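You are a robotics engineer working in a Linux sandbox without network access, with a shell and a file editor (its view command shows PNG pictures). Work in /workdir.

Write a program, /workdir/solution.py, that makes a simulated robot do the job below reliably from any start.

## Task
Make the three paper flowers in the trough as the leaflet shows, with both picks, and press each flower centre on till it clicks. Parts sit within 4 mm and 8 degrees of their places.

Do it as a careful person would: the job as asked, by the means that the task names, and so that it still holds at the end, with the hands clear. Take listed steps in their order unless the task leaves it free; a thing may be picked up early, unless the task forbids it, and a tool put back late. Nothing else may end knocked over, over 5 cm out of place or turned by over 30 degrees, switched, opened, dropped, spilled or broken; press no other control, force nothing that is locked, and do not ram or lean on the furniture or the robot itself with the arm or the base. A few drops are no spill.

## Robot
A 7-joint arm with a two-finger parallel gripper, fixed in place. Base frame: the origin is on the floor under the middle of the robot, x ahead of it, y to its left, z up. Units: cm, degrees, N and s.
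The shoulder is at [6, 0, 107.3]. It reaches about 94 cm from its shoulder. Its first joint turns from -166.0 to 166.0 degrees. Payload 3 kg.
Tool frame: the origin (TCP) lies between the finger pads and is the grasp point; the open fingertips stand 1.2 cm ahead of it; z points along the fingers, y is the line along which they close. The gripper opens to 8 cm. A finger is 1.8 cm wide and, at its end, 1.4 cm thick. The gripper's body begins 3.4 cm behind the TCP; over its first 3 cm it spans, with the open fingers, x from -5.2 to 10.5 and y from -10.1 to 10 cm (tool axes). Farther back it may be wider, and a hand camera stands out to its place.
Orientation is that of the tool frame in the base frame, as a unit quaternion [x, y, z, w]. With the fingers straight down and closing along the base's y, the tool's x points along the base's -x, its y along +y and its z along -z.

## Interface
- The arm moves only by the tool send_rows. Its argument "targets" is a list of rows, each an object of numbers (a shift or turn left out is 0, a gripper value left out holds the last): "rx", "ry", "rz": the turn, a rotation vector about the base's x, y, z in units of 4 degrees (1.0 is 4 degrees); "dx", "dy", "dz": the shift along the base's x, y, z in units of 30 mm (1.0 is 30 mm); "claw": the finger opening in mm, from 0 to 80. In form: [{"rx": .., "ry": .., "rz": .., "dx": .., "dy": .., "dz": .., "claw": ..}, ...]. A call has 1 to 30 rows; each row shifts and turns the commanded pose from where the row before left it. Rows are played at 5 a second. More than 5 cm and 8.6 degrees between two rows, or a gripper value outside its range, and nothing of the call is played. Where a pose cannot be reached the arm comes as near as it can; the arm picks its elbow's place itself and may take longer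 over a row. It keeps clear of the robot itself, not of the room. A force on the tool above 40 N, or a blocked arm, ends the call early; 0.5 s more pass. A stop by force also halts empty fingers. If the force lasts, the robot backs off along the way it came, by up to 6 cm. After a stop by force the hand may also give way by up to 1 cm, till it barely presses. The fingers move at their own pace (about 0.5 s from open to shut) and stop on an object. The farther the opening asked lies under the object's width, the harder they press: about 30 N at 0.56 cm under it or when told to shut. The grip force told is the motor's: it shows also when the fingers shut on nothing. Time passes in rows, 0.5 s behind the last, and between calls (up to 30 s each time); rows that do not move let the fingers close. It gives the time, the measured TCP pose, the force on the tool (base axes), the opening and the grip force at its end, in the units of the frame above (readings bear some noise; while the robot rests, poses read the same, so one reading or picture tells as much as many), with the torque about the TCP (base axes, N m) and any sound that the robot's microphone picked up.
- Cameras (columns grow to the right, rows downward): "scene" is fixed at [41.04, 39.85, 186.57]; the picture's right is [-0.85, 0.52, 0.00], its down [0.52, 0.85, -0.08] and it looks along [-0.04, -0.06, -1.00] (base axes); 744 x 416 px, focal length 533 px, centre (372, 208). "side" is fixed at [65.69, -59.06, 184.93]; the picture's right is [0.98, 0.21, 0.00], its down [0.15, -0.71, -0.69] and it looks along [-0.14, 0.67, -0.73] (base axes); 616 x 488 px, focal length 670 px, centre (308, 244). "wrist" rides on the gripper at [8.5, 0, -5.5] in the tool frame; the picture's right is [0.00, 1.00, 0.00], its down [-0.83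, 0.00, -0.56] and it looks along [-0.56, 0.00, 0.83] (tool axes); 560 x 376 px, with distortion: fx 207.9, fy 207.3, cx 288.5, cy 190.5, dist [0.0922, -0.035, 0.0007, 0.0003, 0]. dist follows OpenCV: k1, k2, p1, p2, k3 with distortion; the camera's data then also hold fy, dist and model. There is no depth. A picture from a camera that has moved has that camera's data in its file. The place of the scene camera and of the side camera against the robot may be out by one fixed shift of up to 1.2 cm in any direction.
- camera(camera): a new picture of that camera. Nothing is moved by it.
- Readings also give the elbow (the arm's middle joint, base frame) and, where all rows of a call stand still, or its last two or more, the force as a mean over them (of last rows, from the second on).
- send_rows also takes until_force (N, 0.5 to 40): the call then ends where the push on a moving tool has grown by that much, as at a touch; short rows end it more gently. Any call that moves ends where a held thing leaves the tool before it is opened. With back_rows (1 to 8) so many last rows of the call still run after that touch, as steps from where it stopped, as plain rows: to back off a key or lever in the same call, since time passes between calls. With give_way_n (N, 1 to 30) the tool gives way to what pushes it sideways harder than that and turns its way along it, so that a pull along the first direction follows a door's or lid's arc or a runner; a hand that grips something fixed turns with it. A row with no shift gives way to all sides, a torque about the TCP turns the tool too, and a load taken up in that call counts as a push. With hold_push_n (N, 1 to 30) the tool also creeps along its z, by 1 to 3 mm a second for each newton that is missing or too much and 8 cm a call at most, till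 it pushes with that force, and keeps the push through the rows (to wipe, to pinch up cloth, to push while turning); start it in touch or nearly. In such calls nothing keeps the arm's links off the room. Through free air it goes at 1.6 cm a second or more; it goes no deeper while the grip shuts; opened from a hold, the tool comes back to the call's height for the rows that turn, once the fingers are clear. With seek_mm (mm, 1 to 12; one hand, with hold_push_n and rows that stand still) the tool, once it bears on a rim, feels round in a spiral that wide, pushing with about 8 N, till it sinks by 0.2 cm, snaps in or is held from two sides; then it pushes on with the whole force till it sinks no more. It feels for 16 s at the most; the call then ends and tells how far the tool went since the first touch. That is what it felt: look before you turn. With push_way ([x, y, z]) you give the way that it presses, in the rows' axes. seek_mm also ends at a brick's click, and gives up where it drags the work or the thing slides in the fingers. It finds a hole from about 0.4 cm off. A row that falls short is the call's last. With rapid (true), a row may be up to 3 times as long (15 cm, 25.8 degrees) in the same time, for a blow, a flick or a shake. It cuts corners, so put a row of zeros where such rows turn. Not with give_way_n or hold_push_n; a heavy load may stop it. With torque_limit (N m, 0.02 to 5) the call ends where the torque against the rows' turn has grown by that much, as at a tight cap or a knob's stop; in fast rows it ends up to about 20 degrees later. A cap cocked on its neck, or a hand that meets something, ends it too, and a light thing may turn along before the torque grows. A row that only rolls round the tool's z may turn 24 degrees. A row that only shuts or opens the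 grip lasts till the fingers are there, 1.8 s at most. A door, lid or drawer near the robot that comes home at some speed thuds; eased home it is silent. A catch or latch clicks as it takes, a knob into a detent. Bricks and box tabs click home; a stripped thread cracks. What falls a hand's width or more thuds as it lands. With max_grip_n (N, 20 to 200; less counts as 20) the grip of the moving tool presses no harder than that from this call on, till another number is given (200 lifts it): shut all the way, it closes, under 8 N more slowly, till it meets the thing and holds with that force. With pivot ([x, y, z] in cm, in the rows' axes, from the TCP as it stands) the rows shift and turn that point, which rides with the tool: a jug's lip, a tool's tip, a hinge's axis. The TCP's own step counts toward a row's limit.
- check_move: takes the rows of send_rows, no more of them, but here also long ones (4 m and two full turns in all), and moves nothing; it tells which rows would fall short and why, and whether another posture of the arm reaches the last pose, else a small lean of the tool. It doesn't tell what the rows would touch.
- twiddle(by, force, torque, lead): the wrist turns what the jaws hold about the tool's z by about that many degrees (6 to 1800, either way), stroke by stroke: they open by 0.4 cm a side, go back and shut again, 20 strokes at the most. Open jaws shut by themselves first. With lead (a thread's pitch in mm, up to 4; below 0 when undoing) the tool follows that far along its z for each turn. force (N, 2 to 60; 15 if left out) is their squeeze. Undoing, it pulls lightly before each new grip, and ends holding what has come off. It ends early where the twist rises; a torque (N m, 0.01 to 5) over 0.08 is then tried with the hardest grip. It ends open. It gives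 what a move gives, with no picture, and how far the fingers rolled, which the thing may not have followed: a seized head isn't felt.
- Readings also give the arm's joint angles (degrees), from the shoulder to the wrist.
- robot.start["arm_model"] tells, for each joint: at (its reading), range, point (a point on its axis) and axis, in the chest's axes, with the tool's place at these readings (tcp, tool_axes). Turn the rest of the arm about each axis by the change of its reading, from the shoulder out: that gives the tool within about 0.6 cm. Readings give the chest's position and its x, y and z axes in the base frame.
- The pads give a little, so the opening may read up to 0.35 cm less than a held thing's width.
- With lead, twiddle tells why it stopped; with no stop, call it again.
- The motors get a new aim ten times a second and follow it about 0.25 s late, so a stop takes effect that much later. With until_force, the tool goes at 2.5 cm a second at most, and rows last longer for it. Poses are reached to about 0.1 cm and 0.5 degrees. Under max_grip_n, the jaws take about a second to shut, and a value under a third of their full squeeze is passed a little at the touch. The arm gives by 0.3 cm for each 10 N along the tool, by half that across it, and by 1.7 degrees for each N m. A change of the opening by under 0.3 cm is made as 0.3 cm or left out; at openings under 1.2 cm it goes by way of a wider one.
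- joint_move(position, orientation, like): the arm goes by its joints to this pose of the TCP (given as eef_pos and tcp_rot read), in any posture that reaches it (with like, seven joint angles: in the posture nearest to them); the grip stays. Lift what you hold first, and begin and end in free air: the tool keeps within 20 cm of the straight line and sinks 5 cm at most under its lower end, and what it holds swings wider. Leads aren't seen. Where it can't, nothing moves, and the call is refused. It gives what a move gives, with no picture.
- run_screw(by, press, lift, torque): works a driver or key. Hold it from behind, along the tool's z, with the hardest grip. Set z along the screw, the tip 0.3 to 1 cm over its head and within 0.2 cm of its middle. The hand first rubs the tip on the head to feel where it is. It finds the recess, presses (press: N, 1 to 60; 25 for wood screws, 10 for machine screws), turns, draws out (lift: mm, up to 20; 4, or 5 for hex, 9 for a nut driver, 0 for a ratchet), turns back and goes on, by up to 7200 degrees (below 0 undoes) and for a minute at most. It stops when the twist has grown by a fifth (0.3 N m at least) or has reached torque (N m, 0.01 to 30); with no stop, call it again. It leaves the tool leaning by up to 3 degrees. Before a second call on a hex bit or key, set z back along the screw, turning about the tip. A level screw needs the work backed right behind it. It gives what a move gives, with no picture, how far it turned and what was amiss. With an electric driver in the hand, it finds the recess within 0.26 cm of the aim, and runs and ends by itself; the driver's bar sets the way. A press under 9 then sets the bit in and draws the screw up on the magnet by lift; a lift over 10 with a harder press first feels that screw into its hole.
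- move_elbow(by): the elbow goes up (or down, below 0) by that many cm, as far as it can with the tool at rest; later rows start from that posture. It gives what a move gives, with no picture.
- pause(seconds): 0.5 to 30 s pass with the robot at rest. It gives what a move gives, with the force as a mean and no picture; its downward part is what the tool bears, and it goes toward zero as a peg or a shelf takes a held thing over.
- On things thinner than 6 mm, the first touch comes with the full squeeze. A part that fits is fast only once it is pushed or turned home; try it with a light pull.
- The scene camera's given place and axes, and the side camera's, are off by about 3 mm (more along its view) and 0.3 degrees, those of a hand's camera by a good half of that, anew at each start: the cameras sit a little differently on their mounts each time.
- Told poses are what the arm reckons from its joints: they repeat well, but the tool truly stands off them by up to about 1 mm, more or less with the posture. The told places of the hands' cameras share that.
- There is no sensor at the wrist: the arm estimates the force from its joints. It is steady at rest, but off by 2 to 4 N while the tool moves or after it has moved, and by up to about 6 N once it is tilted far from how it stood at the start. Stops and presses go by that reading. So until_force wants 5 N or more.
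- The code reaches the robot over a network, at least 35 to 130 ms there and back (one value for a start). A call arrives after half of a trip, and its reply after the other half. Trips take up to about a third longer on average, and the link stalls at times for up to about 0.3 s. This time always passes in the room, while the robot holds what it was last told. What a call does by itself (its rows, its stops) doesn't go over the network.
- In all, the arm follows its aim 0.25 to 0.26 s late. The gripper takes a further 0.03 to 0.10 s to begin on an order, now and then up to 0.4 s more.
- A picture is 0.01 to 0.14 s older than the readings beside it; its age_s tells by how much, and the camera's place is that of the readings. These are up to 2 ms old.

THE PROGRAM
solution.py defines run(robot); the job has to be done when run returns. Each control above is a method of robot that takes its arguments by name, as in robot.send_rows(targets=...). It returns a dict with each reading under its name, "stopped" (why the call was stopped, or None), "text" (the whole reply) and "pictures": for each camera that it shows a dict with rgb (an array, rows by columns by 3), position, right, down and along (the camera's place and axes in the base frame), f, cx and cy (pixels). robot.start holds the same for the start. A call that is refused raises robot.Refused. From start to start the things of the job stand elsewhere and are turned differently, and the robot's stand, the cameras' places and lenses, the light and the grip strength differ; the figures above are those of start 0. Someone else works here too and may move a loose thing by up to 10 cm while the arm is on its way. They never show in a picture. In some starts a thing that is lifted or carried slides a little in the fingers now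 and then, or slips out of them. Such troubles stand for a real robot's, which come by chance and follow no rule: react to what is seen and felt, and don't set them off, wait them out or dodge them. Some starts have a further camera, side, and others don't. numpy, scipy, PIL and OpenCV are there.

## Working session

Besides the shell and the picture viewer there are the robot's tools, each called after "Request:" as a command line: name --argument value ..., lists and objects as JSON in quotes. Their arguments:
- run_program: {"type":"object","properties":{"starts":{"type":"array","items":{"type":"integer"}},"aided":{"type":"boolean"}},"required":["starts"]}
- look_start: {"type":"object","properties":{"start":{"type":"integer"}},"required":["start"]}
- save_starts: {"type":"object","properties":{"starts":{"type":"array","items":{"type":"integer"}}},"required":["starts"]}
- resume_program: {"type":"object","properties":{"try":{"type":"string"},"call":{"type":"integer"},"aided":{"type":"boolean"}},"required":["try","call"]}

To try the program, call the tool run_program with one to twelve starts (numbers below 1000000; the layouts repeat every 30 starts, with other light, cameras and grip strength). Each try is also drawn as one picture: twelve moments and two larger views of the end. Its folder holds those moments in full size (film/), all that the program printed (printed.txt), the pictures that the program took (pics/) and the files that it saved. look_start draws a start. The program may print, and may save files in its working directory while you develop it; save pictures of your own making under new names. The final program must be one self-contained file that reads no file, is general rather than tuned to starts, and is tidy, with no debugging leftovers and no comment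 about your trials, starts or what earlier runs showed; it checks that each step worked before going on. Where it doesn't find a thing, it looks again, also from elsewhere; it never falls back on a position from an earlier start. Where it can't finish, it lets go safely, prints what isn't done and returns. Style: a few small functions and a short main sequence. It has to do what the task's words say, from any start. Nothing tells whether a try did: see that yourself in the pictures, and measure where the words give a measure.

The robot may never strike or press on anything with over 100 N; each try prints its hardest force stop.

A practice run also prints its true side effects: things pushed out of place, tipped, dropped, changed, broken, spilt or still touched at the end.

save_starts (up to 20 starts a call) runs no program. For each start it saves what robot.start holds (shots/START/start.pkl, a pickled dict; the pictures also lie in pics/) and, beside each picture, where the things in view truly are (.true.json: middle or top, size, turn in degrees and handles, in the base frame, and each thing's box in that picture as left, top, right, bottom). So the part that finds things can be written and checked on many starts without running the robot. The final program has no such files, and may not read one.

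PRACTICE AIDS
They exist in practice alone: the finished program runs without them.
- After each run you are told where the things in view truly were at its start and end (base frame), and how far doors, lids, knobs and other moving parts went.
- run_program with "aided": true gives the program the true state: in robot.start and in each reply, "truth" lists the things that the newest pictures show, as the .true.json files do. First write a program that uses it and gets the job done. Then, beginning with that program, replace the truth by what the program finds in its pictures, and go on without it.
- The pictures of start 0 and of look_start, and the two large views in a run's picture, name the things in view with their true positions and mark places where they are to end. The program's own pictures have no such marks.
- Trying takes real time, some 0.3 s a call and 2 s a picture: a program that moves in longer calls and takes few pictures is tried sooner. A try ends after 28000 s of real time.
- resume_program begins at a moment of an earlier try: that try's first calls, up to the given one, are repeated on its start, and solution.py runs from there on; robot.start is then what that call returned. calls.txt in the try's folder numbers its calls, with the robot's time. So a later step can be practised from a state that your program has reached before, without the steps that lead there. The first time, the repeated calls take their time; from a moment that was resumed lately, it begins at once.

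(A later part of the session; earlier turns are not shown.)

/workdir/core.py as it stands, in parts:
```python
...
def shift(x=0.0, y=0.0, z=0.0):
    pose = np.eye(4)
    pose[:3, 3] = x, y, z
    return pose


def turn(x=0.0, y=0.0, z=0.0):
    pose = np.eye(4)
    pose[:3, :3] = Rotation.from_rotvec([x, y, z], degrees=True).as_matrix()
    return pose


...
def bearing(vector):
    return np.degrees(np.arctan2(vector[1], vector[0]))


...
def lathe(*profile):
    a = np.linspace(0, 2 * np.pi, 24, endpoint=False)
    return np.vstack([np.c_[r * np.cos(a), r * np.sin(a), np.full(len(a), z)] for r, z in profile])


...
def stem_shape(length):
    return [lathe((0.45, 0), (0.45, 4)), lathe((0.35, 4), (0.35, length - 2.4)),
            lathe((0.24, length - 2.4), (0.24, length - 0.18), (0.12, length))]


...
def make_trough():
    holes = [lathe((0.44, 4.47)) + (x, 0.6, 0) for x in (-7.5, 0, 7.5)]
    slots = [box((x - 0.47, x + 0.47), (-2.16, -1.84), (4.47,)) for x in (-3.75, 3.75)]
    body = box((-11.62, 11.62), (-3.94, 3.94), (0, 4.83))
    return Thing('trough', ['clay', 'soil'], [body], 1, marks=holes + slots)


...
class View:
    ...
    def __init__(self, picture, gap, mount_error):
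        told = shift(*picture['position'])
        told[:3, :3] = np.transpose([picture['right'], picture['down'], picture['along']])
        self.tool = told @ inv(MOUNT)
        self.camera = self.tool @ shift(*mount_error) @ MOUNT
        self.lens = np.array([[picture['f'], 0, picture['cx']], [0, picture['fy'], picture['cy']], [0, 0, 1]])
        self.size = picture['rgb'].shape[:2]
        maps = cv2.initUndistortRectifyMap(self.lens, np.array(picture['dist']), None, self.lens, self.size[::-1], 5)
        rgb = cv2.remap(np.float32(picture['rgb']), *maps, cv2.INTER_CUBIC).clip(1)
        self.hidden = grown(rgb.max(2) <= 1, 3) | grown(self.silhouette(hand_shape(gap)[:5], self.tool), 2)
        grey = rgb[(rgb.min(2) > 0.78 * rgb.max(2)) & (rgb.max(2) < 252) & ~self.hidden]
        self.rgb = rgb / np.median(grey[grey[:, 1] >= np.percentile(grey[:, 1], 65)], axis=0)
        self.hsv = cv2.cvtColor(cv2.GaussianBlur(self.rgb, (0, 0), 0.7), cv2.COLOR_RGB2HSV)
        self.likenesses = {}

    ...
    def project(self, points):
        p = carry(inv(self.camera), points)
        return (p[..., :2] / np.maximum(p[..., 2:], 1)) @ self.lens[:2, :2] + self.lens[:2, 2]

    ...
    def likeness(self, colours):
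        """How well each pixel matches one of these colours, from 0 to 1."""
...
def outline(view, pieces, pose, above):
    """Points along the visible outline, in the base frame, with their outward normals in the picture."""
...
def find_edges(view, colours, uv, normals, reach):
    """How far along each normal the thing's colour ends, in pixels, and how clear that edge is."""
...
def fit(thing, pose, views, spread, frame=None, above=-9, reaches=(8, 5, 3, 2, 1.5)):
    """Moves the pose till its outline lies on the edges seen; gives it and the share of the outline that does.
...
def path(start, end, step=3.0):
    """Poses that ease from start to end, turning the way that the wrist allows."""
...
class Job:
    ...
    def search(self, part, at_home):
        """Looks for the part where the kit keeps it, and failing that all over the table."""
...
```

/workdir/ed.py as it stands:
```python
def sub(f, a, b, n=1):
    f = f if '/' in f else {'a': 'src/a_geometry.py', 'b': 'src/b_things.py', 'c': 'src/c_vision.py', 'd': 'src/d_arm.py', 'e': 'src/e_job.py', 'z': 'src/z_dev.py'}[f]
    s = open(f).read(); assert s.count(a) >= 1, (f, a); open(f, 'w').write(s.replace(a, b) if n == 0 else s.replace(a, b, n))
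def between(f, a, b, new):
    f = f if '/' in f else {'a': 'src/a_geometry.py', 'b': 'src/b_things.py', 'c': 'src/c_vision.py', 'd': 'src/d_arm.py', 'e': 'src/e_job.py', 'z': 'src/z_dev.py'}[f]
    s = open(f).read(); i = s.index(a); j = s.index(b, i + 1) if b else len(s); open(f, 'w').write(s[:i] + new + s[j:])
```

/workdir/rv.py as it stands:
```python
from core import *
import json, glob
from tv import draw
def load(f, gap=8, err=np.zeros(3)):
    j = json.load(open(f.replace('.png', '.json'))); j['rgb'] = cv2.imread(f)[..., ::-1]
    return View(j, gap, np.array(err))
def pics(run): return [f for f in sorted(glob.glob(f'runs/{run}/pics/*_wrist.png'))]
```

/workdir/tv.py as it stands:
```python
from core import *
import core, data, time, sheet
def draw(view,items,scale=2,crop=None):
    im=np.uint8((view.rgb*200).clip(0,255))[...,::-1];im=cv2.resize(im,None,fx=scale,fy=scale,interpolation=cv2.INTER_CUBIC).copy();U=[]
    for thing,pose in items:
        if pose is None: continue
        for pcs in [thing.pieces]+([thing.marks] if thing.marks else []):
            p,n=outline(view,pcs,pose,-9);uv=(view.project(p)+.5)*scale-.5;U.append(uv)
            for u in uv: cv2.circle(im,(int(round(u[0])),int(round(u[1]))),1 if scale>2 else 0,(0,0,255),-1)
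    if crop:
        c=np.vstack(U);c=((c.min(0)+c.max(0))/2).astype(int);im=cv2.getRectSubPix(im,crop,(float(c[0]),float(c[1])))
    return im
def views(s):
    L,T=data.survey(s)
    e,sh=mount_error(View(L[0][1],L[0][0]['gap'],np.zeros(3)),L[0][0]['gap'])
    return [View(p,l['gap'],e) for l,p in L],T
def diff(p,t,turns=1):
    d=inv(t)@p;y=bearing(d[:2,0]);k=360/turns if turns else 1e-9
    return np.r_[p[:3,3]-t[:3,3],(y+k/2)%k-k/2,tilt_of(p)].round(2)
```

```bash
cd /workdir && cat > tmp/bias.py <<'E'
import re, glob, sys, numpy as np
np.set_printoptions(suppress=True, precision=2, linewidth=200, sign=' ')
def vecs(l): return [np.array(v.split(), float) for v in re.findall(r'\[([^\]]*)\]', l) if ',' not in v]
for d in sorted(sum([glob.glob(f'runs/{p}*') for p in sys.argv[1:]], [])):
    L = open(d + '/log.txt').read().split('\n')
    me = [vecs(l)[-1] for l in L if l.startswith('table')]
    print(d, me[0] if me else '')
    h = 0; rest = None; out = []
    for i, l in enumerate(L):
        m = re.search(r' h(-?\d+) e', l)
        if m: h = float(m.group(1))
        if ' rest ' in l: rest = vecs(l)[0]; first = None
        if ' held ' in l and ('stem' in l or 'pick' in l) and rest is not None:
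            v = vecs(l)
            if first is None: first = v[0]
            last, lasterr, name = v[0], v[-1], ' '.join(l.split()[2:5])
        if ' base ' in l and rest is not None: base = vecs(l)[-1]
        if l.startswith('miss') and rest is not None and ('stem' in name or 'pick' in name) and not any(x.startswith('miss') for x in L[i+1:i+6]) and first is not None:
            a = np.array([np.cos(np.radians(h)), np.sin(np.radians(h))]); b = np.array([-a[1], a[0]])
            fail = any('TROUBLE' in x for x in L[i+1:i+5])
            print(f'   {name[:16]:16s} rest {rest} jump {first - rest} drift {last - first} along {(lasterr - base)[:2] @ a:5.2f} across {(lasterr - base)[:2] @ b:5.2f} z held {lasterr[2]:5.2f} base {base[2]:5.2f}', 'FAIL' * fail)
E
python3 tmp/bias.py 034 027_start4 027_start7 027_start8
```

```text
runs/027_start4 [ 0.02  0.07  0.24]
   red pick 0.97    rest [ 0.12  0.05  5.58] jump [-0.09  0.04  0.  ] drift [ 0.    0.    0.01] along -0.11 across -0.04 z held  0.11 base  0.10 
   teal pick 0.99   rest [-0.06  0.04  5.5 ] jump [-0.09  0.01 -0.01] drift [ 0.    0.01  0.01] along  0.13 across -0.03 z held  0.06 base  0.09 
   dark green stem  rest [ 3.33  0.08  8.73] jump [-0.13 -0.01  0.07] drift [ 0.01 -0.02  0.  ] along  0.11 across -0.03 z held  0.04 base  0.15 
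   light brown stem rest [-0.05 -0.05  7.86] jump [-0.13  0.01 -0.02] drift [ 0.03  0.01  0.01] along  0.09 across -0.06 z held  0.07 base  0.06 
   light green stem rest [ 0.72 -0.06  6.31] jump [-0.18  0.02  0.04] drift [-0.01  0.03  0.04] along  0.00 across -0.04 z held  0.07 base  0.21 
runs/027_start7 [-0.16 -0.04  0.28]
   red pick 0.97    rest [-0.02 -0.05  5.46] jump [-0.05 -0.04  0.  ] drift [ 0.   -0.01  0.  ] along  0.01 across -0.00 z held -0.00 base  0.02 
   teal pick 0.88   rest [ 0.03  0.03  5.53] jump [-0.06  0.01  0.02] drift [-0.02  0.01  0.  ] along  0.05 across -0.01 z held -0.13 base  0.03 
   dark green stem  rest [ 0.03 -0.07  9.42] jump [-0.12  0.01  0.01] drift [ 0.02  0.    0.  ] along  0.00 across  0.01 z held  0.09 base  0.05 
   light brown stem rest [-0.16  0.    7.91] jump [-0.08  0.02 -0.01] drift [ 0.04  0.    0.  ] along  0.13 across  0.01 z held -0.06 base -0.00 
   light green stem rest [ 0.07 -0.07  6.43] jump [-0.18  0.05 -0.01] drift [ 0.04  0.01  0.01] along  0.00 across  0.05 z held  0.09 base  0.05 
runs/027_start8 [ 0.03 -0.15  0.01]
   red pick 0.99    rest [ 0.12  0.1   5.49] jump [-0.08  0.05  0.  ] drift [ 0.01  0.    0.  ] along -0.00 across  0.08 z held  0.02 base  0.04 
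   teal pick 0.96   rest [ 0.08  0.04  5.5 ] jump [-0.08  0.02  0.02] drift [ 0.04 -0.01 -0.02] along  0.00 across  0.08 z held -0.04 base  0.09 
   dark green stem  rest [ 0.06 -0.03  9.39] jump [-0.13  0.02  0.  ] drift [ 0.05 -0.01  0.  ] along -0.03 across  0.03 z held  0.11 base  0.07 
   light brown stem rest [ 0.04  0.02  7.96] jump [-0.09  0.01 -0.01] drift [ 0.05 -0.01  0.01] along  0.05 across  0.07 z held  0.02 base  0.09 
   light green stem rest [ 0.13 -0.07  6.45] jump [-0.2   0.01 -0.02] drift [ 0.04  0.    0.01] along -0.12 across  0.02 z held  0.15 base  0.07 
runs/034_start0 [ 0.02 -0.12  0.1 ]
   red pick 0.98    rest [ 0.06  0.03  5.52] jump [-0.02  0.04 -0.02] drift [ 0.  0.  0.] along  0.06 across  0.00 z held  0.04 base  0.07 
   teal pick 0.97   rest [ 0.07  0.07  5.52] jump [-0.05  0.03  0.01] drift [ 0.    0.01 -0.01] along  0.11 across -0.04 z held -0.01 base  0.02 
   dark green stem  rest [ 1.13  0.04  9.32] jump [-0.09 -0.01  0.01] drift [ 0.02 -0.01  0.  ] along  0.16 across -0.01 z held  0.05 base -0.04 
   light brown stem rest [ 0.06  0.04  7.87] jump [-0.19  0.01 -0.01] drift [-0.01 -0.02  0.03] along -0.10 across -0.01 z held  0.12 base -0.00 
   light green stem rest [ 0.07  0.02  6.43] jump [-0.15  0.01 -0.01] drift [ 0.02  0.    0.  ] along  0.04 across -0.01 z held  0.08 base  0.10 
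runs/034_start16 [-0.03  0.04 -0.1 ]
   red pick 0.98    rest [-0.04 -0.05  5.44] jump [-0.06 -0.02  0.01] drift [-0.01  0.   -0.01] along  0.03 across -0.07 z held  0.09 base  0.08 
   teal pick 0.98   rest [-0.02 -0.09  5.54] jump [-0.07 -0.03  0.  ] drift [-0.01  0.    0.01] along -0.01 across -0.10 z held  0.03 base  0.08 
   dark green stem  rest [-0.11 -0.12  9.43] jump [-0.05  0.04 -0.01] drift [ 0.02  0.02  0.  ] along -0.01 across -0.10 z held  0.13 base  0.05 
   light brown stem rest [ 0.02 -0.03  7.94] jump [-0.02  0.01 -0.02] drift [ 0.01  0.   -0.01] along  0.02 across -0.10 z held  0.03 base  0.07 
   light green stem rest [-0.06 -0.04  6.47] jump [-0.05  0.   -0.03] drift [ 0.02  0.02  0.02] along  0.11 across -0.07 z held  0.05 base  0.12 
runs/034_start19 [ 0.15 -0.04 -0.22]
   red pick 0.94    rest [ 0.05  0.03  5.51] jump [-0.09  0.02  0.  ] drift [-0.01  0.    0.  ] along  0.05 across  0.06 z held  0.02 base  0.15 
   teal pick 0.98   rest [ 0.1   0.07  5.47] jump [-0.08  0.01  0.02] drift [ 0.01  0.01 -0.02] along -0.01 across  0.11 z held  0.04 base  0.06 
   dark green stem  rest [ 3.37  0.07  8.82] jump [-0.13 -0.04  0.08] drift [-0.07 -0.03  0.12] along  0.26 across -0.04 z held -0.17 base  0.06 FAIL
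   dark green stem  rest [ 3.37  0.07  8.82] jump [-0.13 -0.04  0.08] drift [-0.01 -0.02  0.01] along  0.27 across -0.03 z held -0.02 base  0.09 FAIL
   dark green stem  rest [ 3.37  0.07  8.82] jump [-0.13 -0.04  0.08] drift [ 0.09 -0.01 -0.04] along  0.22 across -0.01 z held -0.13 base  0.09 
   dark green stem  rest [ 3.37  0.07  8.82] jump [-0.13 -0.04  0.08] drift [ 0.07 -0.03  0.01] along  0.29 across  0.01 z held -0.13 base  0.07 
   light brown stem rest [ 0.93  0.03  7.76] jump [-0.15 -0.03  0.09] drift [ 0.03 -0.02 -0.03] along  0.11 across  0.04 z held -0.04 base  0.02 
runs/034_start21 [ 0.2  -0.06 -0.2 ]
   red pick 0.99    rest [ 0.11  0.03  5.45] jump [-0.07  0.02  0.01] drift [-0.02  0.01  0.  ] along -0.11 across -0.08 z held  0.05 base  0.07 
   teal pick 0.97   rest [ 0.01 -0.    5.47] jump [-0.08  0.02  0.01] drift [-0.04  0.    0.  ] along -0.04 across -0.09 z held  0.03 base  0.05 
   dark green stem  rest [-0.11  0.07  9.4 ] jump [-0.02 -0.07  0.02] drift [ 0.06 -0.01  0.  ] along  0.16 across -0.01 z held -0.05 base  0.03 
   dark green stem  rest [-0.11  0.07  9.4 ] jump [-0.02 -0.07  0.02] drift [ 0.06 -0.01  0.  ] along  0.14 across -0.04 z held  0.01 base  0.04 
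   light brown stem rest [-0.09  0.06  7.86] jump [-0.06  0.01 -0.03] drift [ 0.06  0.    0.01] along  0.10 across  0.05 z held -0.02 base  0.03 
   light green stem rest [-0.1   0.03  6.38] jump [-0.09  0.02 -0.07] drift [ 0.01 -0.01  0.01] along  0.10 across -0.13 z held  0.04 base  0.08 
runs/034_start3 [ 0.03  0.18 -0.42]
   red pick 0.97    rest [ 0.09 -0.    5.44] jump [-0.03  0.    0.  ] drift [ 0.01  0.    0.01] along  0.00 across -0.03 z held  0.01 base  0.01 
   teal pick 0.98   rest [ 0.09  0.01  5.46] jump [-0.06  0.03  0.01] drift [-0.01  0.    0.  ] along -0.01 across -0.02 z held -0.05 base  0.03 
   dark green stem  rest [ 1.07 -0.02  9.31] jump [-0.02  0.    0.08] drift [ 0.03  0.    0.  ] along  0.12 across -0.03 z held -0.09 base  0.06 
   light brown stem rest [-0.06 -0.05  7.97] jump [-0.02  0.06 -0.01] drift [-0.01 -0.01  0.01] along  0.04 across -0.03 z held  0.03 base  0.01 
   light green stem rest [-0.11  0.    6.42] jump [-0.07  0.02  0.01] drift [ 0.02 -0.02 -0.01] along  0.12 across  0.01 z held -0.03 base  0.06 
runs/034_start9 [-0.26  0.04  0.16]
   red pick 0.95    rest [ 0.12 -0.07  5.48] jump [-0.06 -0.01  0.  ] drift [-0.04  0.   -0.01] along -0.09 across -0.00 z held  0.06 base  0.05 
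   teal pick 0.98   rest [ 0.1  -0.01  5.46] jump [-0.07  0.    0.  ] drift [ 0.  0.  0.] along  0.03 across  0.05 z held  0.03 base  0.05 
   dark green stem  rest [ 3.39  0.06  8.81] jump [-0.12 -0.03  0.05] drift [ 0.02 -0.02  0.02] along  0.20 across  0.04 z held  0.06 base  0.11 FAIL
   dark green stem  rest [ 3.39  0.06  8.81] jump [-0.12 -0.03  0.05] drift [ 0.08 -0.02 -0.01] along -0.02 across  0.10 z held -0.01 base -0.12 
   light brown stem rest [-0.01  0.08  7.93] jump [-0.07 -0.04 -0.01] drift [ 0.02 -0.02  0.  ] along -0.04 across  0.04 z held  0.02 base -0.13 
   light green stem rest [ 0.88  0.01  6.35] jump [-0.21 -0.04  0.04] drift [ 0.02  0.04 -0.02] along -0.13 across  0.06 z held  0.10 base -0.07 
```

```bash
cd /workdir && cat > tmp/t_lost.py <<'E'
import sys; sys.path.insert(0,'/workdir')
from core import *
import rv
np.set_printoptions(suppress=True, precision=2, linewidth=200)
P = rv.pics('034_start19')
err=[0.15,-0.04,-0.22]
tr = make_trough(); pose = shift(58.38,39.77,74.95)@turn(z=-81.4)
tr.marks = [tr.marks[0]]
for ks in ([63],[64],[63,64]):
    vs = [rv.load(P[k], 0.6, err) for k in ks]
    p, s = fit(tr, pose, vs, (0.3,0.3,0.15,0.1,0.1,2))
    print(ks, p[:3,3], bearing(p[:3,0]), s)
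    for v in vs:
        pts, n = outline(v, tr.pieces, p, -9)
        m, c = find_edges(v, tr.colours, v.project(pts), n, 5)
        print(np.c_[v.project(pts), m, c][::20].T)
v = vs[-1]
for uv in [(292,20),(330,110),(150,75),(200,130),(250,60)]: print(uv, v.hsv[uv[1],uv[0]], v.likeness(tr.colours)[uv[1],uv[0]])
E
python3 tmp/t_lost.py
```

```text
[63] [58.4  39.79 74.9 ] -81.38496862342198 0.5697023066851578
[[ 289.53  270.23  236.05  222.36  209.23  194.5   177.86  158.91  137.13  111.85  -21.32  -80.25  -74.37  -67.82  -60.49  -52.24  -42.87  -23.3     8.52  249.54  261.72  272.5   282.13]
 [  99.05  129.26  147.35  137.61  123.75  108.19   90.62   70.6    47.61   20.9  -119.74 -182.33 -211.87 -244.72 -281.48 -322.9  -369.9  -390.07 -354.49   29.69   50.81   69.52   86.2 ]
 [   0.64   -0.02   -0.46   -0.11    0.01    0.08   -0.14   -0.16    4.35   -0.08   -0.14   -0.5     0.45   -1.57   -0.47    0.08    2.      3.47    2.97   -1.01    0.11   -0.11   -0.19]
 [   0.92    1.      1.      1.      1.      1.      1.      1.      0.      1.      0.      0.      0.      0.      0.      0.      0.      0.      0.1     0.38    1.      1.      1.  ]]
[64] [58.25 39.57 75.17] -81.60286004781568 0.20161427796953144
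[[  371.75   329.98   293.83   276.81   270.84   264.47   257.62   250.27   242.33   233.76   224.45   214.32   203.25   191.1    177.71   162.88   146.37   127.86   106.97    83.21    -0.92
    -42.69   -92.92  -154.47  -231.67  -331.34  -438.42  -441.77  -445.22  -448.77  -452.43  -456.2   -460.09  -464.1   -468.24  -472.52  -476.94  -481.52  -486.24  -491.14  -496.21  -501.46
   -506.91  -512.57  -518.44  -524.55  -530.89  -537.5   -544.38  -551.56  -559.05  -566.87  -575.05  -583.6   -592.57  -601.97  -611.85  -622.23  -633.16  -644.68  -656.84  -669.7   -683.31
   -697.75  -713.1   -729.44  -746.86  -765.49  -785.46  -806.9   -830.    -854.95  -881.99  -911.38  -943.44  -978.57 -1017.22  -993.1   -968.23  -943.35  -918.48  -893.61  -868.73  -844.67
   -844.58  -844.5   -844.41  -844.32  -844.23  -822.49  -759.63  -703.5   -653.06  -607.5   -566.14  -528.42  -493.89  -462.15  -432.89  -405.81  -380.69  -357.33  -335.53  -315.16  -296.07
   -278.14  -261.29  -245.4   -230.4   -216.22  -202.8   -190.07  -177.97  -166.48  -155.53  -145.1   -135.14  -125.63  -116.54  -107.83   -99.5    -91.5    -83.82   -76.45   -69.36   -62.55
    -55.98   -49.66   -43.56   -37.68   -32.     -26.52   -21.22   -16.09   -11.13    -6.33    -1.68     2.83   305.01   312.24   318.8    324.77   330.23   335.25   339.87   344.15   348.11
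    351.8    355.23   362.43]
 [  187.96   202.08   214.3    215.73   209.9    203.66   196.97   189.78   182.02   173.64   164.54   154.63   143.81   131.93   118.84   104.34    88.19    70.09    49.66    26.43   -55.83
    -96.67  -145.79  -205.98  -281.46  -378.92  -485.26  -497.87  -510.84  -524.2   -537.97  -552.16  -566.8   -581.9   -597.49  -613.59  -630.22  -647.42  -665.22  -683.64  -702.72  -722.49
   -742.99  -764.27  -786.37  -809.34  -833.22  -858.09  -883.98  -910.99  -939.16  -968.6   -999.37 -1031.57 -1065.31 -1100.69 -1137.85 -1176.92 -1218.04 -1261.39 -1307.15 -1355.53 -1406.76
  -1461.1  -1518.84 -1580.31 -1645.89 -1716.   -1791.12 -1871.82 -1958.74 -2052.62 -2154.34 -2264.93 -2385.59 -2517.78 -2663.21 -2674.54 -2684.24 -2693.93 -2703.63 -2713.32 -2723.01 -2732.83
  -2746.18 -2759.53 -2772.88 -2786.22 -2799.57 -2755.49 -2601.38 -2463.76 -2340.1  -2228.4  -2127.   -2034.53 -1949.86 -1872.05 -1800.3  -1733.92 -1672.33 -1615.04 -1561.6  -1511.65 -1464.85
  -1420.91 -1379.57 -1340.63 -1303.86 -1269.1  -1236.18 -1204.96 -1175.31 -1147.13 -1120.29 -1094.71 -1070.3  -1046.99 -1024.69 -1003.35  -982.91  -963.3   -944.48  -926.41  -909.03  -892.32
   -876.22  -860.72  -845.77  -831.35  -817.43  -803.98  -790.98  -778.42  -766.26  -754.48  -743.08  -732.03    19.69    37.67    53.98    68.83    82.43    94.91   106.41   117.05   126.91
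    136.07   144.62   163.34]
 [   -1.29    -0.3      4.67    -0.38    -0.48    -0.43    -0.35    -0.42    -0.38    -0.34    -0.37    -0.27    -0.24    -0.27     1.76    -0.29    -0.22    -0.17    -0.18    -0.26    -2.18
     -0.75    -4.      -2.      -1.      -1.       0.25    -0.5      1.25    -1.       0.25     1.       0.75     0.       1.       0.       0.75     0.      -0.25     0.25     0.      -1.5
     -2.5     -0.5     -0.5      3.       1.       0.      -0.25     0.      -0.5      0.      -1.25     1.       0.5      1.5      0.5      0.      -1.5      1.5     -0.75     1.14     0.64
      0.      -0.25    -2.      -0.5      0.       1.5     -3.5     -0.75    -0.25     0.5     -1.       0.       0.       0.75    -1.       0.5      0.      -1.      -1.      -3.       0.
      0.      -0.75     0.       0.       0.       1.      -0.75    -0.75     0.      -2.       0.       0.5      1.       1.75    -0.75    -1.5     -4.5     -0.75     0.75     0.       3.
     -0.25    -0.25     0.      -0.75    -0.25    -0.5     -1.5     -0.25    -0.5      0.       0.25    -0.5     -0.25     0.75     0.25     0.5      3.      -0.25    -0.5     -1.25    -1.25
     -5.       0.       0.       1.75     2.      -1.      -0.5     -1.      -3.       0.25     2.47     3.35     0.05    -0.1      0.08    -0.04     0.28    -0.79    -0.57    -0.42    -0.44
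     -0.49    -0.36    -0.67]
 [    1.       1.       0.       1.       1.       1.       1.       1.       1.       1.       1.       1.       1.       1.       0.       1.       1.       1.       1.       1.       0.
      0.       0.       0.       0.       0.       0.       0.       0.       0.       0.       0.       0.       0.       0.       0.       0.       0.       0.       0.       0.       0.
      0.       0.       0.       0.       0.       0.       0.       0.       0.       0.       0.       0.       0.       0.       0.       0.       0.       0.       0.       0.       0.
      0.       0.       0.       0.       0.       0.       0.       0.       0.       0.       0.       0.       0.       0.       0.       0.       0.       0.       0.       0.       0.
      0.       0.       0.       0.       0.       0.       0.       0.       0.       0.       0.       0.       0.       0.       0.       0.       0.       0.       0.       0.       0.
      0.       0.       0.       0.       0.       0.       0.       0.       0.       0.       0.       0.       0.       0.       0.       0.       0.       0.       0.       0.       0.
      0.       0.       0.       0.       0.       0.       0.       0.       0.       0.       0.       0.       1.       1.       1.       1.       1.       1.       1.       1.       1.
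      1.       1.       1.  ]]
[63, 64] [58.26 39.61 75.15] -81.61052924447173 0.2458799518669327
[[ 289.85  270.82  236.47  222.53  209.81  195.58  179.55  161.35  140.52  116.44  -11.06  -66.75  -88.51  -82.87  -76.6   -69.59  -61.69  -52.72  -27.48    2.88  247.61  259.74  270.48  280.07
   288.69]
 [  98.39  128.69  146.69  138.01  124.55  109.48   92.51   73.24   51.19   25.69 -109.31 -168.28 -212.42 -243.5  -278.08 -316.76 -360.33 -409.78 -407.35 -372.31   24.26   45.54   64.4    81.24
    96.36]
 [   0.76    0.3    -0.03   -0.22   -0.07   -0.06   -0.03   -0.12   -0.2    -0.16    0.47    3.      0.53   -1.25    0.55   -4.     -0.5     1.75    3.      0.03   -1.83   -0.88   -0.71   -0.72
    -1.05]
 [   0.59    1.      1.      1.      1.      1.      1.      1.      0.35    1.      0.      0.      0.      0.      0.      0.      0.      0.      0.      0.08    0.85    1.      1.      1.
     1.  ]]
[[  371.6    329.84   293.71   276.86   270.83   264.38   257.46   250.     241.96   233.25   223.79   213.48   202.2    189.81   176.12   160.94   143.99   124.95   103.41    78.85    -6.77
    -50.22  -102.75  -167.52  -249.38  -356.13  -429.87  -433.06  -436.35  -439.73  -443.21  -446.8   -450.5   -454.32  -458.26  -462.33  -466.53  -470.87  -475.36  -480.    -484.81  -489.79
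   -494.95  -500.31  -505.87  -511.64  -517.64  -523.89  -530.39  -537.16  -544.22  -551.59  -559.29  -567.35  -575.78  -584.61  -593.88  -603.62  -613.86  -624.64  -636.01  -648.02  -660.72
   -674.17  -688.45  -703.62  -719.79  -737.04  -755.5   -775.29  -796.56  -819.49  -844.27  -871.15  -900.39  -932.33  -967.35  -987.06  -962.26  -937.45  -912.64  -887.84  -863.03  -842.11
   -842.02  -841.93  -841.85  -841.76  -833.89  -769.84  -712.71  -661.41  -615.11  -573.11  -534.84  -499.81  -467.64  -437.99  -410.57  -385.14  -361.49  -339.45  -318.84  -299.55  -281.44
   -264.4   -248.36  -233.22  -218.9   -205.35  -192.5   -180.31  -168.71  -157.67  -147.15  -137.11  -127.53  -118.36  -109.59  -101.19   -93.13   -85.4    -77.98   -70.84   -63.97   -57.37
    -51.     -44.86   -38.94   -33.23   -27.71   -22.37   -17.21   -12.22    -7.39    -2.72     1.82     6.21   304.9    312.19   318.8    324.81   330.31   335.36   340.01   344.3    348.28
    351.98   355.42   363.51]
 [  188.11   202.21   214.41   215.67   209.78   203.47   196.7    189.41   181.55   173.03   163.78   153.7    142.67   130.55   117.17   102.32    85.75    67.13    46.07    22.05   -61.67
   -104.16  -155.52  -218.86  -298.91  -403.29  -479.57  -491.96  -504.7   -517.82  -531.34  -545.26  -559.62  -574.43  -589.71  -605.48  -621.78  -638.62  -656.03  -674.05  -692.71  -712.03
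   -732.06  -752.84  -774.4   -796.8   -820.08  -844.3   -869.52  -895.79  -923.19  -951.78  -981.66 -1012.9  -1045.61 -1079.88 -1115.84 -1153.61 -1193.34 -1235.17 -1279.28 -1325.86 -1375.13
  -1427.32 -1482.7  -1541.58 -1604.29 -1671.23 -1742.83 -1819.6  -1902.12 -1991.07 -2087.22 -2191.48 -2304.93 -2428.83 -2564.71 -2672.03 -2681.69 -2691.35 -2701.01 -2710.67 -2720.33 -2730.57
  -2743.89 -2757.21 -2770.53 -2783.85 -2776.58 -2619.97 -2480.24 -2354.81 -2241.59 -2138.88 -2045.28 -1959.62 -1880.95 -1808.44 -1741.39 -1679.2  -1621.38 -1567.46 -1517.08 -1469.89 -1425.6
  -1383.96 -1344.72 -1307.69 -1272.69 -1239.55 -1208.13 -1178.3  -1149.94 -1122.94 -1097.22 -1072.67 -1049.23 -1026.82 -1005.37  -984.82  -965.12  -946.22  -928.06  -910.61  -893.82  -877.66
   -862.09  -847.08  -832.6   -818.63  -805.13  -792.09  -779.47  -767.27  -755.46  -744.02  -732.93  -722.18    19.96    38.08    54.5     69.44    83.11    95.65   107.19   117.86   127.75
    136.94   145.5    166.68]
 [   -1.33    -0.4     -1.95    -0.32    -0.38    -0.37    -0.3     -0.4     -0.35    -0.22    -0.17    -0.21    -0.19    -0.24     3.13    -0.18    -0.12    -0.15    -0.15    -0.08     0.5
      2.25    -1.5      0.5      0.      -1.      -2.5     -0.5      0.      -0.5     -0.75    -0.75     0.       0.      -0.64    -4.       1.       0.      -1.25    -0.5     -0.5      3.
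      0.25    -2.       3.       0.25    -1.75     0.5     -3.      -0.25     1.       0.       0.       0.25     0.5      1.      -1.      -0.75     0.       0.25     0.       0.       0.
      0.      -0.5      0.       0.5      0.      -1.25     0.       0.5      0.5     -2.5      2.36    -0.5     -1.       0.      -0.75     1.5      0.75    -3.5     -0.5     -0.5     -0.5
     -4.5      3.14     0.5     -0.25    -0.75     1.      -2.75    -1.       0.75    -0.5     -1.       0.      -0.5      1.75    -0.25     0.      -0.5      0.5      0.       0.75     0.25
      0.5      0.       0.5      0.25    -0.86    -0.25     0.       0.25    -0.75     0.       0.       0.      -0.5      0.      -0.75     1.      -0.25     0.75     0.25     0.5     -0.5
     -0.25    -0.14    -0.5      1.       0.25    -0.25    -0.5      0.5      0.5      3.6      4.44     4.99     0.26     0.01     0.24     0.16     0.48    -0.72    -0.45    -0.25    -0.34
     -0.36    -0.29    -0.74]
 [    1.       1.       0.       1.       1.       1.       1.       1.       1.       1.       1.       1.       1.       1.       0.       1.       1.       1.       1.       1.       0.
      0.       0.       0.       0.       0.       0.       0.       0.       0.       0.       0.       0.       0.       0.       0.       0.       0.       0.       0.       0.       0.
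      0.       0.       0.       0.       0.       0.       0.       0.       0.       0.       0.       0.       0.       0.       0.       0.       0.       0.       0.       0.       0.
      0.       0.       0.       0.       0.       0.       0.       0.       0.       0.       0.       0.       0.       0.       0.       0.       0.       0.       0.       0.       0.
      0.       0.       0.       0.       0.       0.       0.       0.       0.       0.       0.       0.       0.       0.       0.       0.       0.       0.       0.       0.       0.
      0.       0.       0.       0.       0.       0.       0.       0.       0.       0.       0.       0.       0.       0.       0.       0.       0.       0.       0.       0.       0.
      0.       0.       0.       0.       0.       0.       0.       0.       0.       0.       0.       0.01     1.       1.       1.       1.       1.       1.       1.       1.       1.
      1.       1.       1.  ]]
(292, 20) [18.35  0.48  0.75] 0.99828506
(330, 110) [19.01  0.5   0.79] 0.98585886
(150, 75) [24.95  0.44  0.45] 0.31317815
(200, 130) [18.6   0.52  0.59] 0.9949316
(250, 60) [42.56  0.19  0.79] 0.935251
```

```bash
cd /workdir && python3 - <<'E'
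from ed import *
sub('c', """        grey = rgb[""", """        self.hidden[[0, -1]] = self.hidden[:, [0, -1]] = True
        grey = rgb[""")
sub('b', "lathe((0.45, 0), (0.45, 4))", "lathe((0.3, 0), (0.45, 0.15), (0.45, 4))")
E
grep -n "PLAN white" runs/034_start9/log.txt; awk '/PLAN white/,/PLAN orange/' runs/034_start9/log.txt | cut -c1-190 | head -70; echo; awk '/PLAN purple/,/PLAN yellow c/' runs/034_start16/log.txt | cut -c1-190 | head -40
```

```text
588:#395 PLAN white ring 1.07 heading 96 lean 0
#395 PLAN white ring 1.07 heading 96 lean 0
    #396 t512 n6 [28.27 49.32 91.68] h96 e[ 0.06 -0.02 -0.02] F[0.0, -0.5, 0.0] gap 4.79 0.1
    #397 t514 n4 [28.23 49.34 81.95] h96 e[ 0.02  0.   -0.05] F[-0.3, -1.7, 0.4] gap 4.79 0.1
 p112 close white ring 0.99 [35.17 50.15 76.3 ] yaw 6.2 tilt 0.5 | err [-0.03 -0.04  0.03] yaw -0.8 true tilt 0
    #399 t515 n3 [35.21 50.09 81.98] h96 e[ 0.04 -0.04 -0.02] F[-1.3, -1.5, -0.3] gap 4.79 0.0
    #400 t516 n1 [35.19 50.1  81.99] h96 e[ 0.02 -0.03 -0.01] F[-1.0, -1.1, -0.5] gap 4.79 0.0
 p113 close white ring 0.99 [35.2  50.21 76.26] yaw 6.0 tilt 0.6 | err [-0.    0.01 -0.01] yaw -1.0 true tilt 0
    #402 t517 n1 [35.24 50.22 79.98] h96 e[ 0.06 -0.    0.02] F[-1.0, 1.1, -1.1] gap 4.79 0.3
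    #403 t518 n2 [35.24 50.2  77.94] h96 e[ 0.06 -0.02 -0.02] F[-0.4, -0.6, 0.2] gap 4.79 0.0
    #404 t520 n9 [35.22 50.2  77.92] h96 e[ 0.04 -0.02 -0.04] F[-0.3, 0.1, -0.7] gap 4.79 0.0
    #405 t522 n1 [35.22 50.2  77.93] h96 e[ 0.04 -0.02 -0.03] F[-0.3, -0.1, -0.2] gap 3.88 2.1
    #406 t522 n1 [35.22 50.2  77.93] h96 e[ 0.04 -0.02 -0.03] F[-0.4, -0.1, -0.2] gap 3.88 1.6
 p114 rest white ring 0.89 [ 0.01 -0.02  1.67] change [ 0.02 -0.02  0.  ] | err [ 0.04  0.   -0.02] yaw 0.7 true tilt 0
    #408 t524 n4 [35.21 50.21 80.92] h96 e[ 0.03 -0.01 -0.04] F[-1.4, -0.5, -1.8] gap 3.88 2.2
    #409 t525 n4 [35.19 50.22 92.17] h96 e[ 0.01 -0.    0.  ] F[-0.4, -0.6, -1.6] gap 3.88 2.0
    #410 t528 n12 [49.32 25.78 92.19] h40 e[ 0.1  -0.05  0.01] F[-1.8, 0.7, -1.3] gap 3.88 1.9
 p115 held white ring 0.63 [ 0.   -0.01  1.69] change [-0.    0.01  0.02] [ 0.64 -0.19 -1.15] | err [-0.01  0.02 -0.04] yaw 1.4 true tilt 0
 p115 base trough 1.00 [56.18 27.96 74.99] yaw 70.2 tilt 0.0 | err [ 0.08 -0.04  0.01] yaw 0.2 true tilt 0
 p115 stem light green stem 0.88 [53.07 21.11 77.09] yaw 70.1 tilt 0.7 | err [ 0.09 -0.05 -0.01] yaw -0.0 true tilt 0
    #412 t530 n3 [53.14 21.24 92.18] h39 e[ 0.04  0.04 -0.01] F[-0.9, -0.4, -0.4] gap 3.88 1.4
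    #413 t531 n1 [53.19 21.16 89.98] h39 e[ 0.09 -0.04 -0.1 ] F[-0.3, -1.3, -0.7] gap 3.88 2.0
    #414 t533 n9 [53.18 21.19 90.01] h39 e[ 0.08 -0.01 -0.07] F[-0.9, -0.7, -0.6] gap 3.88 1.6
    #415 t535 n9 [53.05 21.19 90.1 ] h38 e[-0.05 -0.01  0.02] F[-1.2, -2.2, -0.9] gap 3.88 2.1
 p116 held white ring 0.55 [ 0.01 -0.01  1.71] change [0.   0.   0.01] [-0.31  0.07  0.22] | err [ 0.03  0.03 -0.04] yaw 1.7 true tilt 0
 p116 base trough 0.94 [56.11 28.   75.15] yaw 70.2 tilt 0.0 | err [ 0.01 -0.    0.17] yaw 0.2 true tilt 0
 p116 stem light green stem 0.91 [53.   21.14 77.25] yaw 70.0 tilt 0.3 | err [ 0.01 -0.04  0.15] yaw -0.0 true tilt 0
miss [-0.1  -0.07  0.11] [-0.46  0.09  0.51]
    #417 t538 n9 [52.97 21.14 90.22] h38 e[-0.03  0.01  0.03] F[0.4, -0.9, -0.1] gap 3.88 1.7
 p117 held white ring 0.56 [ 0.01 -0.01  1.71] change [ 0. -0.  0.] [0.08 0.07 0.08] | err [ 0.04  0.07 -0.03] yaw 1.6 true tilt 0
 p117 base trough 0.95 [56.1  27.98 75.16] yaw 70.2 tilt 0.0 | err [-0.   -0.02  0.17] yaw 0.2 true tilt 0
 p117 stem light green stem 0.91 [52.99 21.12 77.25] yaw 70.1 tilt 0.5 | err [ 0.01 -0.05  0.15] yaw -0.0 true tilt 0
miss [-0.    0.01  0.01] [-0.33  0.09  0.59]
    #419 t541 n8 [52.94 21.16 87.33] h38 e[-0.06  0.02  0.03] F[0.0, -1.6, 0.8] gap 3.88 2.2
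 p118 held white ring 0.50 [-0.37 -0.02  1.17] change [-0.38 -0.   -0.54] [  1.07 -20.08   0.81] | err [0.15 0.18 0.49] yaw 0.4 true tilt 0
TROUBLE the white ring did not go on
 p119 held white ring 0.59 [-0.17 -0.    1.82] change [0.2  0.01 0.65] [-0.77 18.96  0.66] | err [ 0.12  0.18 -0.11] yaw 0.2 true tilt 0
    #422 t543 n5 [52.94 21.15 94.5 ] h38 e[-0.06  0.01  0.  ] F[-0.2, -0.9, -1.5] gap 3.88 2.4
    #423 t544 n3 [49.05 25.65 92.44] h40 e[-0.04 -0.01  0.01] F[-1.2, -1.8, 0.4] gap 3.88 1.8
 p120 held white ring 0.71 [-0.18 -0.01  1.81] change [-0.01 -0.   -0.01] [ 0.16 -0.26  0.36] | err [ 0.19  0.19 -0.09] yaw -0.4 true tilt 1
 p120 base trough 0.97 [56.13 27.95 75.06] yaw 70.2 tilt 0.0 | err [ 0.03 -0.05  0.08] yaw 0.2 true tilt 0
 p120 stem light green stem 0.85 [53.03 21.09 77.15] yaw 70.1 tilt 0.6 | err [ 0.03 -0.06  0.05] yaw -0.0 true tilt 0
    #425 t546 n2 [52.85 21.08 92.34] h40 e[-0.08  0.01  0.03] F[-0.7, -0.2, -1.0] gap 3.88 1.8
    #426 t546 n1 [52.91 21.03 90.28] h40 e[-0.02 -0.04  0.01] F[-1.2, -1.1, 0.0] gap 3.88 1.8
    #427 t549 n9 [52.84 21.11 90.29] h40 e[-0.09  0.04  0.02] F[-0.3, -1.0, -0.1] gap 3.88 2.1
    #428 t551 n9 [52.93 21.02 90.3 ] h40 e[ 0.   -0.05  0.03] F[-1.3, -1.7, -0.5] gap 3.88 1.9
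 p121 held white ring 0.59 [-0.15 -0.    1.82] change [0.02 0.01 0.01] [0.2  1.13 0.03] | err [ 0.16  0.15 -0.16] yaw -0.7 true tilt 2
 p121 base trough 0.92 [56.09 27.99 75.18] yaw 70.2 tilt 0.0 | err [-0.01 -0.01  0.2 ] yaw 0.2 true tilt 0
 p121 stem light green stem 0.85 [52.99 21.14 77.28] yaw 70.1 tilt 0.0 | err [-0.01 -0.06  0.18] yaw 0.0 true tilt 0
miss [-0.07 -0.01  0.06] [ 0.76 -0.55 -0.04]
    #430 t554 n9 [52.9  21.01 90.35] h40 e[ 0.04 -0.05  0.02] F[0.3, -0.2, -1.0] gap 3.88 2.0
 p122 held white ring 0.60 [-0.17  0.    1.82] change [-0.02  0.01 -0.  ] [-0.18 -0.75  0.28] | err [ 0.14  0.14 -0.09] yaw -1.0 true tilt 2
 p122 base trough 0.91 [56.11 27.98 75.16] yaw 70.2 tilt 0.0 | err [ 0.01 -0.02  0.17] yaw 0.2 true tilt 0
 p122 stem light green stem 0.85 [53.   21.12 77.25] yaw 70.1 tilt 0.1 | err [-0.   -0.07  0.15] yaw -0.0 true tilt 0
miss [-0.05 -0.   -0.04] [ 0.15 -0.1   0.27]
    #432 t557 n9 [52.89 21.04 90.32] h40 e[ 0.08 -0.02  0.03] F[-1.4, -0.8, -0.4] gap 3.88 1.9
 p123 held white ring 0.60 [-0.17  0.01  1.82] change [-0.  0. -0.] [-0.03 -0.07  0.09] | err [ 0.13  0.16 -0.12] yaw -1.1 true tilt 2
 p123 base trough 0.93 [56.11 27.97 75.15] yaw 70.2 tilt 0.0 | err [ 0.01 -0.03  0.17] yaw 0.2 true tilt 0
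 p123 stem light green stem 0.82 [53.   21.12 77.24] yaw 70.1 tilt 0.1 | err [ 0.01 -0.07  0.14] yaw 0.0 true tilt 0
miss [-0.03 -0.02 -0.01] [ 0.08 -0.07  0.35]
    #434 t559 n8 [52.85 20.98 87.41] h40 e[ 0.07 -0.06  0.03] F[-0.3, -0.5, 0.7] gap 3.88 1.9
 p124 held white ring 0.60 [-0.41 -0.01  1.82] change [-0.24 -0.02 -0.  ] [  0.73 -11.64  -0.07] | err [ 0.17  0.18 -0.15] yaw -1.3 true tilt 10
TROUBLE the white ring did not go on
 p125 held white ring 0.60 [-0.42 -0.01  1.81] change [-0.    0.   -0.01] [-0.08 -0.26 -0.02] | err [ 0.18  0.18 -0.15] yaw -1.3 true tilt 10
    #437 t561 n5 [52.81 21.   94.5 ] h40 e[ 0.03 -0.04 -0.  ] F[-0.5, -1.0, -1.6] gap 3.88 1.8
    #438 t563 n3 [49.15 25.64 92.53] h40 e[ 0.03 -0.01 -0.01] F[0.3, -1.0, -0.6] gap 3.88 1.8
 p126 held white ring 0.81 [-0.43 -0.01  1.81] change [-0.01 -0.01  0.  ] [-0.07 -0.46  0.2 ] | err [ 0.18  0.21 -0.27] yaw -1.2 true tilt 2
 p126 base trough 0.98 [56.12 27.95 75.01] yaw 70.3 tilt 0.0 | err [ 0.02 -0.05  0.03] yaw 0.3 true tilt 0
 p126 stem light green stem 0.86 [53.02 21.1  77.1 ] yaw 70.1 tilt 0.7 | err [ 0.02 -0.05  0.  ] yaw -0.0 true tilt 0
    #440 t564 n2 [53.11 21.16 92.34] h40 e[0.06 0.   0.03] F[-1.1, -0.4, 0.2] gap 3.88 2.1
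    #441 t565 n1 [53.09 21.06 90.26] h40 e[ 0.04 -0.1  -0.  ] F[-1.1, -1.3, -0.2] gap 3.88 1.9

#438 PLAN purple ring 1.09 heading 151 lean 0
    #439 t537 n16 [11.91 59.31 91.73] h151 e[ 0.04 -0.03  0.03] F[1.0, 1.6, 1.8] gap 4.71 0.1
    #440 t539 n4 [11.82 59.36 82.04] h151 e[-0.05  0.02  0.04] F[1.6, 0.6, 1.7] gap 4.71 0.0
 p118 close purple ring 0.95 [15.3  65.54 76.3 ] yaw 24.5 tilt 0.8 | err [-0.03  0.07  0.02] yaw 0.5 true tilt 0
    #442 t540 n3 [15.26 65.47 82.05] h151 e[-0.02  0.02  0.05] F[1.7, 1.5, 0.9] gap 4.71 0.0
    #443 t541 n1 [15.27 65.43 82.03] h151 e[-0.01 -0.02  0.03] F[2.3, 1.0, 0.9] gap 4.71 0.2
 p119 close purple ring 0.96 [15.28 65.61 76.22] yaw 24.2 tilt 1.0 | err [-0.04  0.13 -0.06] yaw 0.2 true tilt 0
    #445 t542 n1 [15.27 65.52 79.93] h150 e[ 0.   -0.01  0.01] F[0.3, 1.3, 1.7] gap 4.71 0.0
    #446 t543 n3 [15.29 65.53 77.91] h150 e[ 0.02 -0.   -0.01] F[0.2, 1.4, 1.2] gap 4.71 0.1
    #447 t545 n9 [15.25 65.57 77.93] h150 e[-0.02  0.04  0.01] F[0.5, 0.9, 1.8] gap 4.71 0.1
    #448 t547 n1 [15.25 65.57 77.94] h150 e[0. 0. 0.] F[0.4, 1.0, 1.7] gap 3.69 0.1 heard: crack stopped in row 1: the held thing left the tool; the commanded pose is now the measured one
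    #449 t547 n1 [15.24 65.57 77.93] h150 e[-0.01  0.   -0.01] F[0.5, 0.9, 1.7] gap 3.69 0.0
    #450 t548 n1 [15.24 65.57 77.93] h150 e[-0.01  0.   -0.01] F[0.4, 0.9, 1.7] gap 4.41 0.1
    #451 t549 n1 [15.24 65.57 77.93] h150 e[-0.01  0.   -0.01] F[0.4, 0.9, 1.8] gap 3.63 0.1
    #452 t550 n1 [15.24 65.57 77.93] h150 e[-0.01  0.   -0.01] F[0.4, 0.9, 1.8] gap 3.63 0.0
    #453 t551 n1 [15.24 65.57 77.94] h150 e[-0.01  0.    0.  ] F[0.4, 0.9, 1.7] gap 4.32 0.2
    #454 t552 n1 [15.24 65.57 77.93] h150 e[-0.01  0.   -0.01] F[0.4, 0.8, 1.6] gap 3.63 0.0
    #455 t553 n1 [15.24 65.57 77.93] h150 e[-0.01  0.   -0.01] F[0.4, 0.9, 1.8] gap 3.63 0.1
    #456 t554 n1 [15.24 65.57 77.93] h150 e[-0.01  0.   -0.01] F[0.5, 0.8, 1.7] gap 4.41 0.2
    #457 t554 n1 [15.24 65.57 77.94] h150 e[-0.01  0.    0.  ] F[0.4, 1.0, 1.8] gap 3.54 1.2
    #458 t555 n1 [15.24 65.57 77.94] h150 e[-0.01  0.    0.  ] F[0.5, 0.9, 1.7] gap 3.54 0.5
 p120 rest purple ring 0.78 [ 0.05 -0.07  1.72] change [ 0. -0.  0.] | err [-0.01  0.14 -0.06] yaw 0.4 true tilt 0
    #460 t557 n4 [15.26 65.55 80.96] h150 e[ 0.01 -0.02  0.02] F[1.0, 2.4, 1.8] gap 3.54 0.4
    #461 t558 n4 [15.22 65.54 92.19] h150 e[-0.03 -0.03 -0.03] F[0.0, 1.4, 2.4] gap 3.54 0.9
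    #462 t562 n15 [37.78 28.31 92.23] h76 e[0.04 0.   0.01] F[1.5, 0.9, 1.5] gap 3.54 0.5
    #463 t562 n1 [37.76 28.33 92.22] h76 e[0.02 0.02 0.03] F[1.4, 0.6, 1.8] gap 3.54 0.7
 p121 held purple ring 0.62 [ 0.08 -0.05  1.72] change [ 0.03  0.02 -0.01] [-0.08  1.36  0.17] | err [ 0.1   0.1  -0.02] yaw -0.4 true tilt 0
 p121 base trough 1.00 [38.32 32.12 75.01] yaw -50.1 tilt 0.0 | err [-0.08  0.02  0.03] yaw -0.1 true tilt 0
 p121 stem light brown stem 0.78 [43.58 26.73 77.06] yaw -49.2 tilt 0.7 | err [-0.05 -0.07  0.01] yaw 0.0 true tilt 0
    #465 t564 n3 [43.62 26.8  92.21] h76 e[-0.04  0.02 -0.01] F[0.5, 0.1, 1.7] gap 3.54 0.8
    #466 t565 n1 [43.66 26.78 91.62] h76 e[0.   0.   0.04] F[0.3, 1.1, 1.5] gap 3.54 0.1
    #467 t567 n9 [43.66 26.8  91.58] h76 e[ 0.    0.02 -0.  ] F[0.0, 1.3, 1.7] gap 3.54 0.4
 p122 held purple ring 0.76 [ 0.06 -0.05  1.75] change [-0.02  0.    0.03] [-0.33 -0.95 -0.02] | err [ 0.04  0.07 -0.01] yaw -0.3 true tilt 2
 p122 base trough 0.81 [38.31 32.12 75.01] yaw -50.1 tilt 0.0 | err [-0.09  0.02  0.03] yaw -0.1 true tilt 0
 p122 stem light brown stem 0.88 [43.58 26.74 77.07] yaw -49.2 tilt 0.8 | err [-0.05 -0.06  0.02] yaw -0.0 true tilt 0
miss [ 0.02 -0.   -0.  ] [-1.32 -0.09  0.19]
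    #469 t569 n8 [43.66 26.78 88.64] h76 e[-0.02  0.   -0.04] F[1.3, 1.4, 1.4] gap 3.54 1.4
 p123 held purple ring 0.77 [ 0.05 -0.05  1.75] change [-0.01  0.    0.01] [ 0.15 -0.3   0.16] | err [ 0.13  0.09 -0.04] yaw -0.5 true tilt 2
    #471 t571 n3 [43.66 26.77 87.56] h76 e[-0.02 -0.01 -0.02] F[0.4, 0.5, 2.2] gap 3.54 0.8
    #472 t572 n1 [43.66 26.77 87.56] h76 e[-0.02 -0.01 -0.02] F[0.5, 0.5, 2.1] gap 4.62 0.0
```

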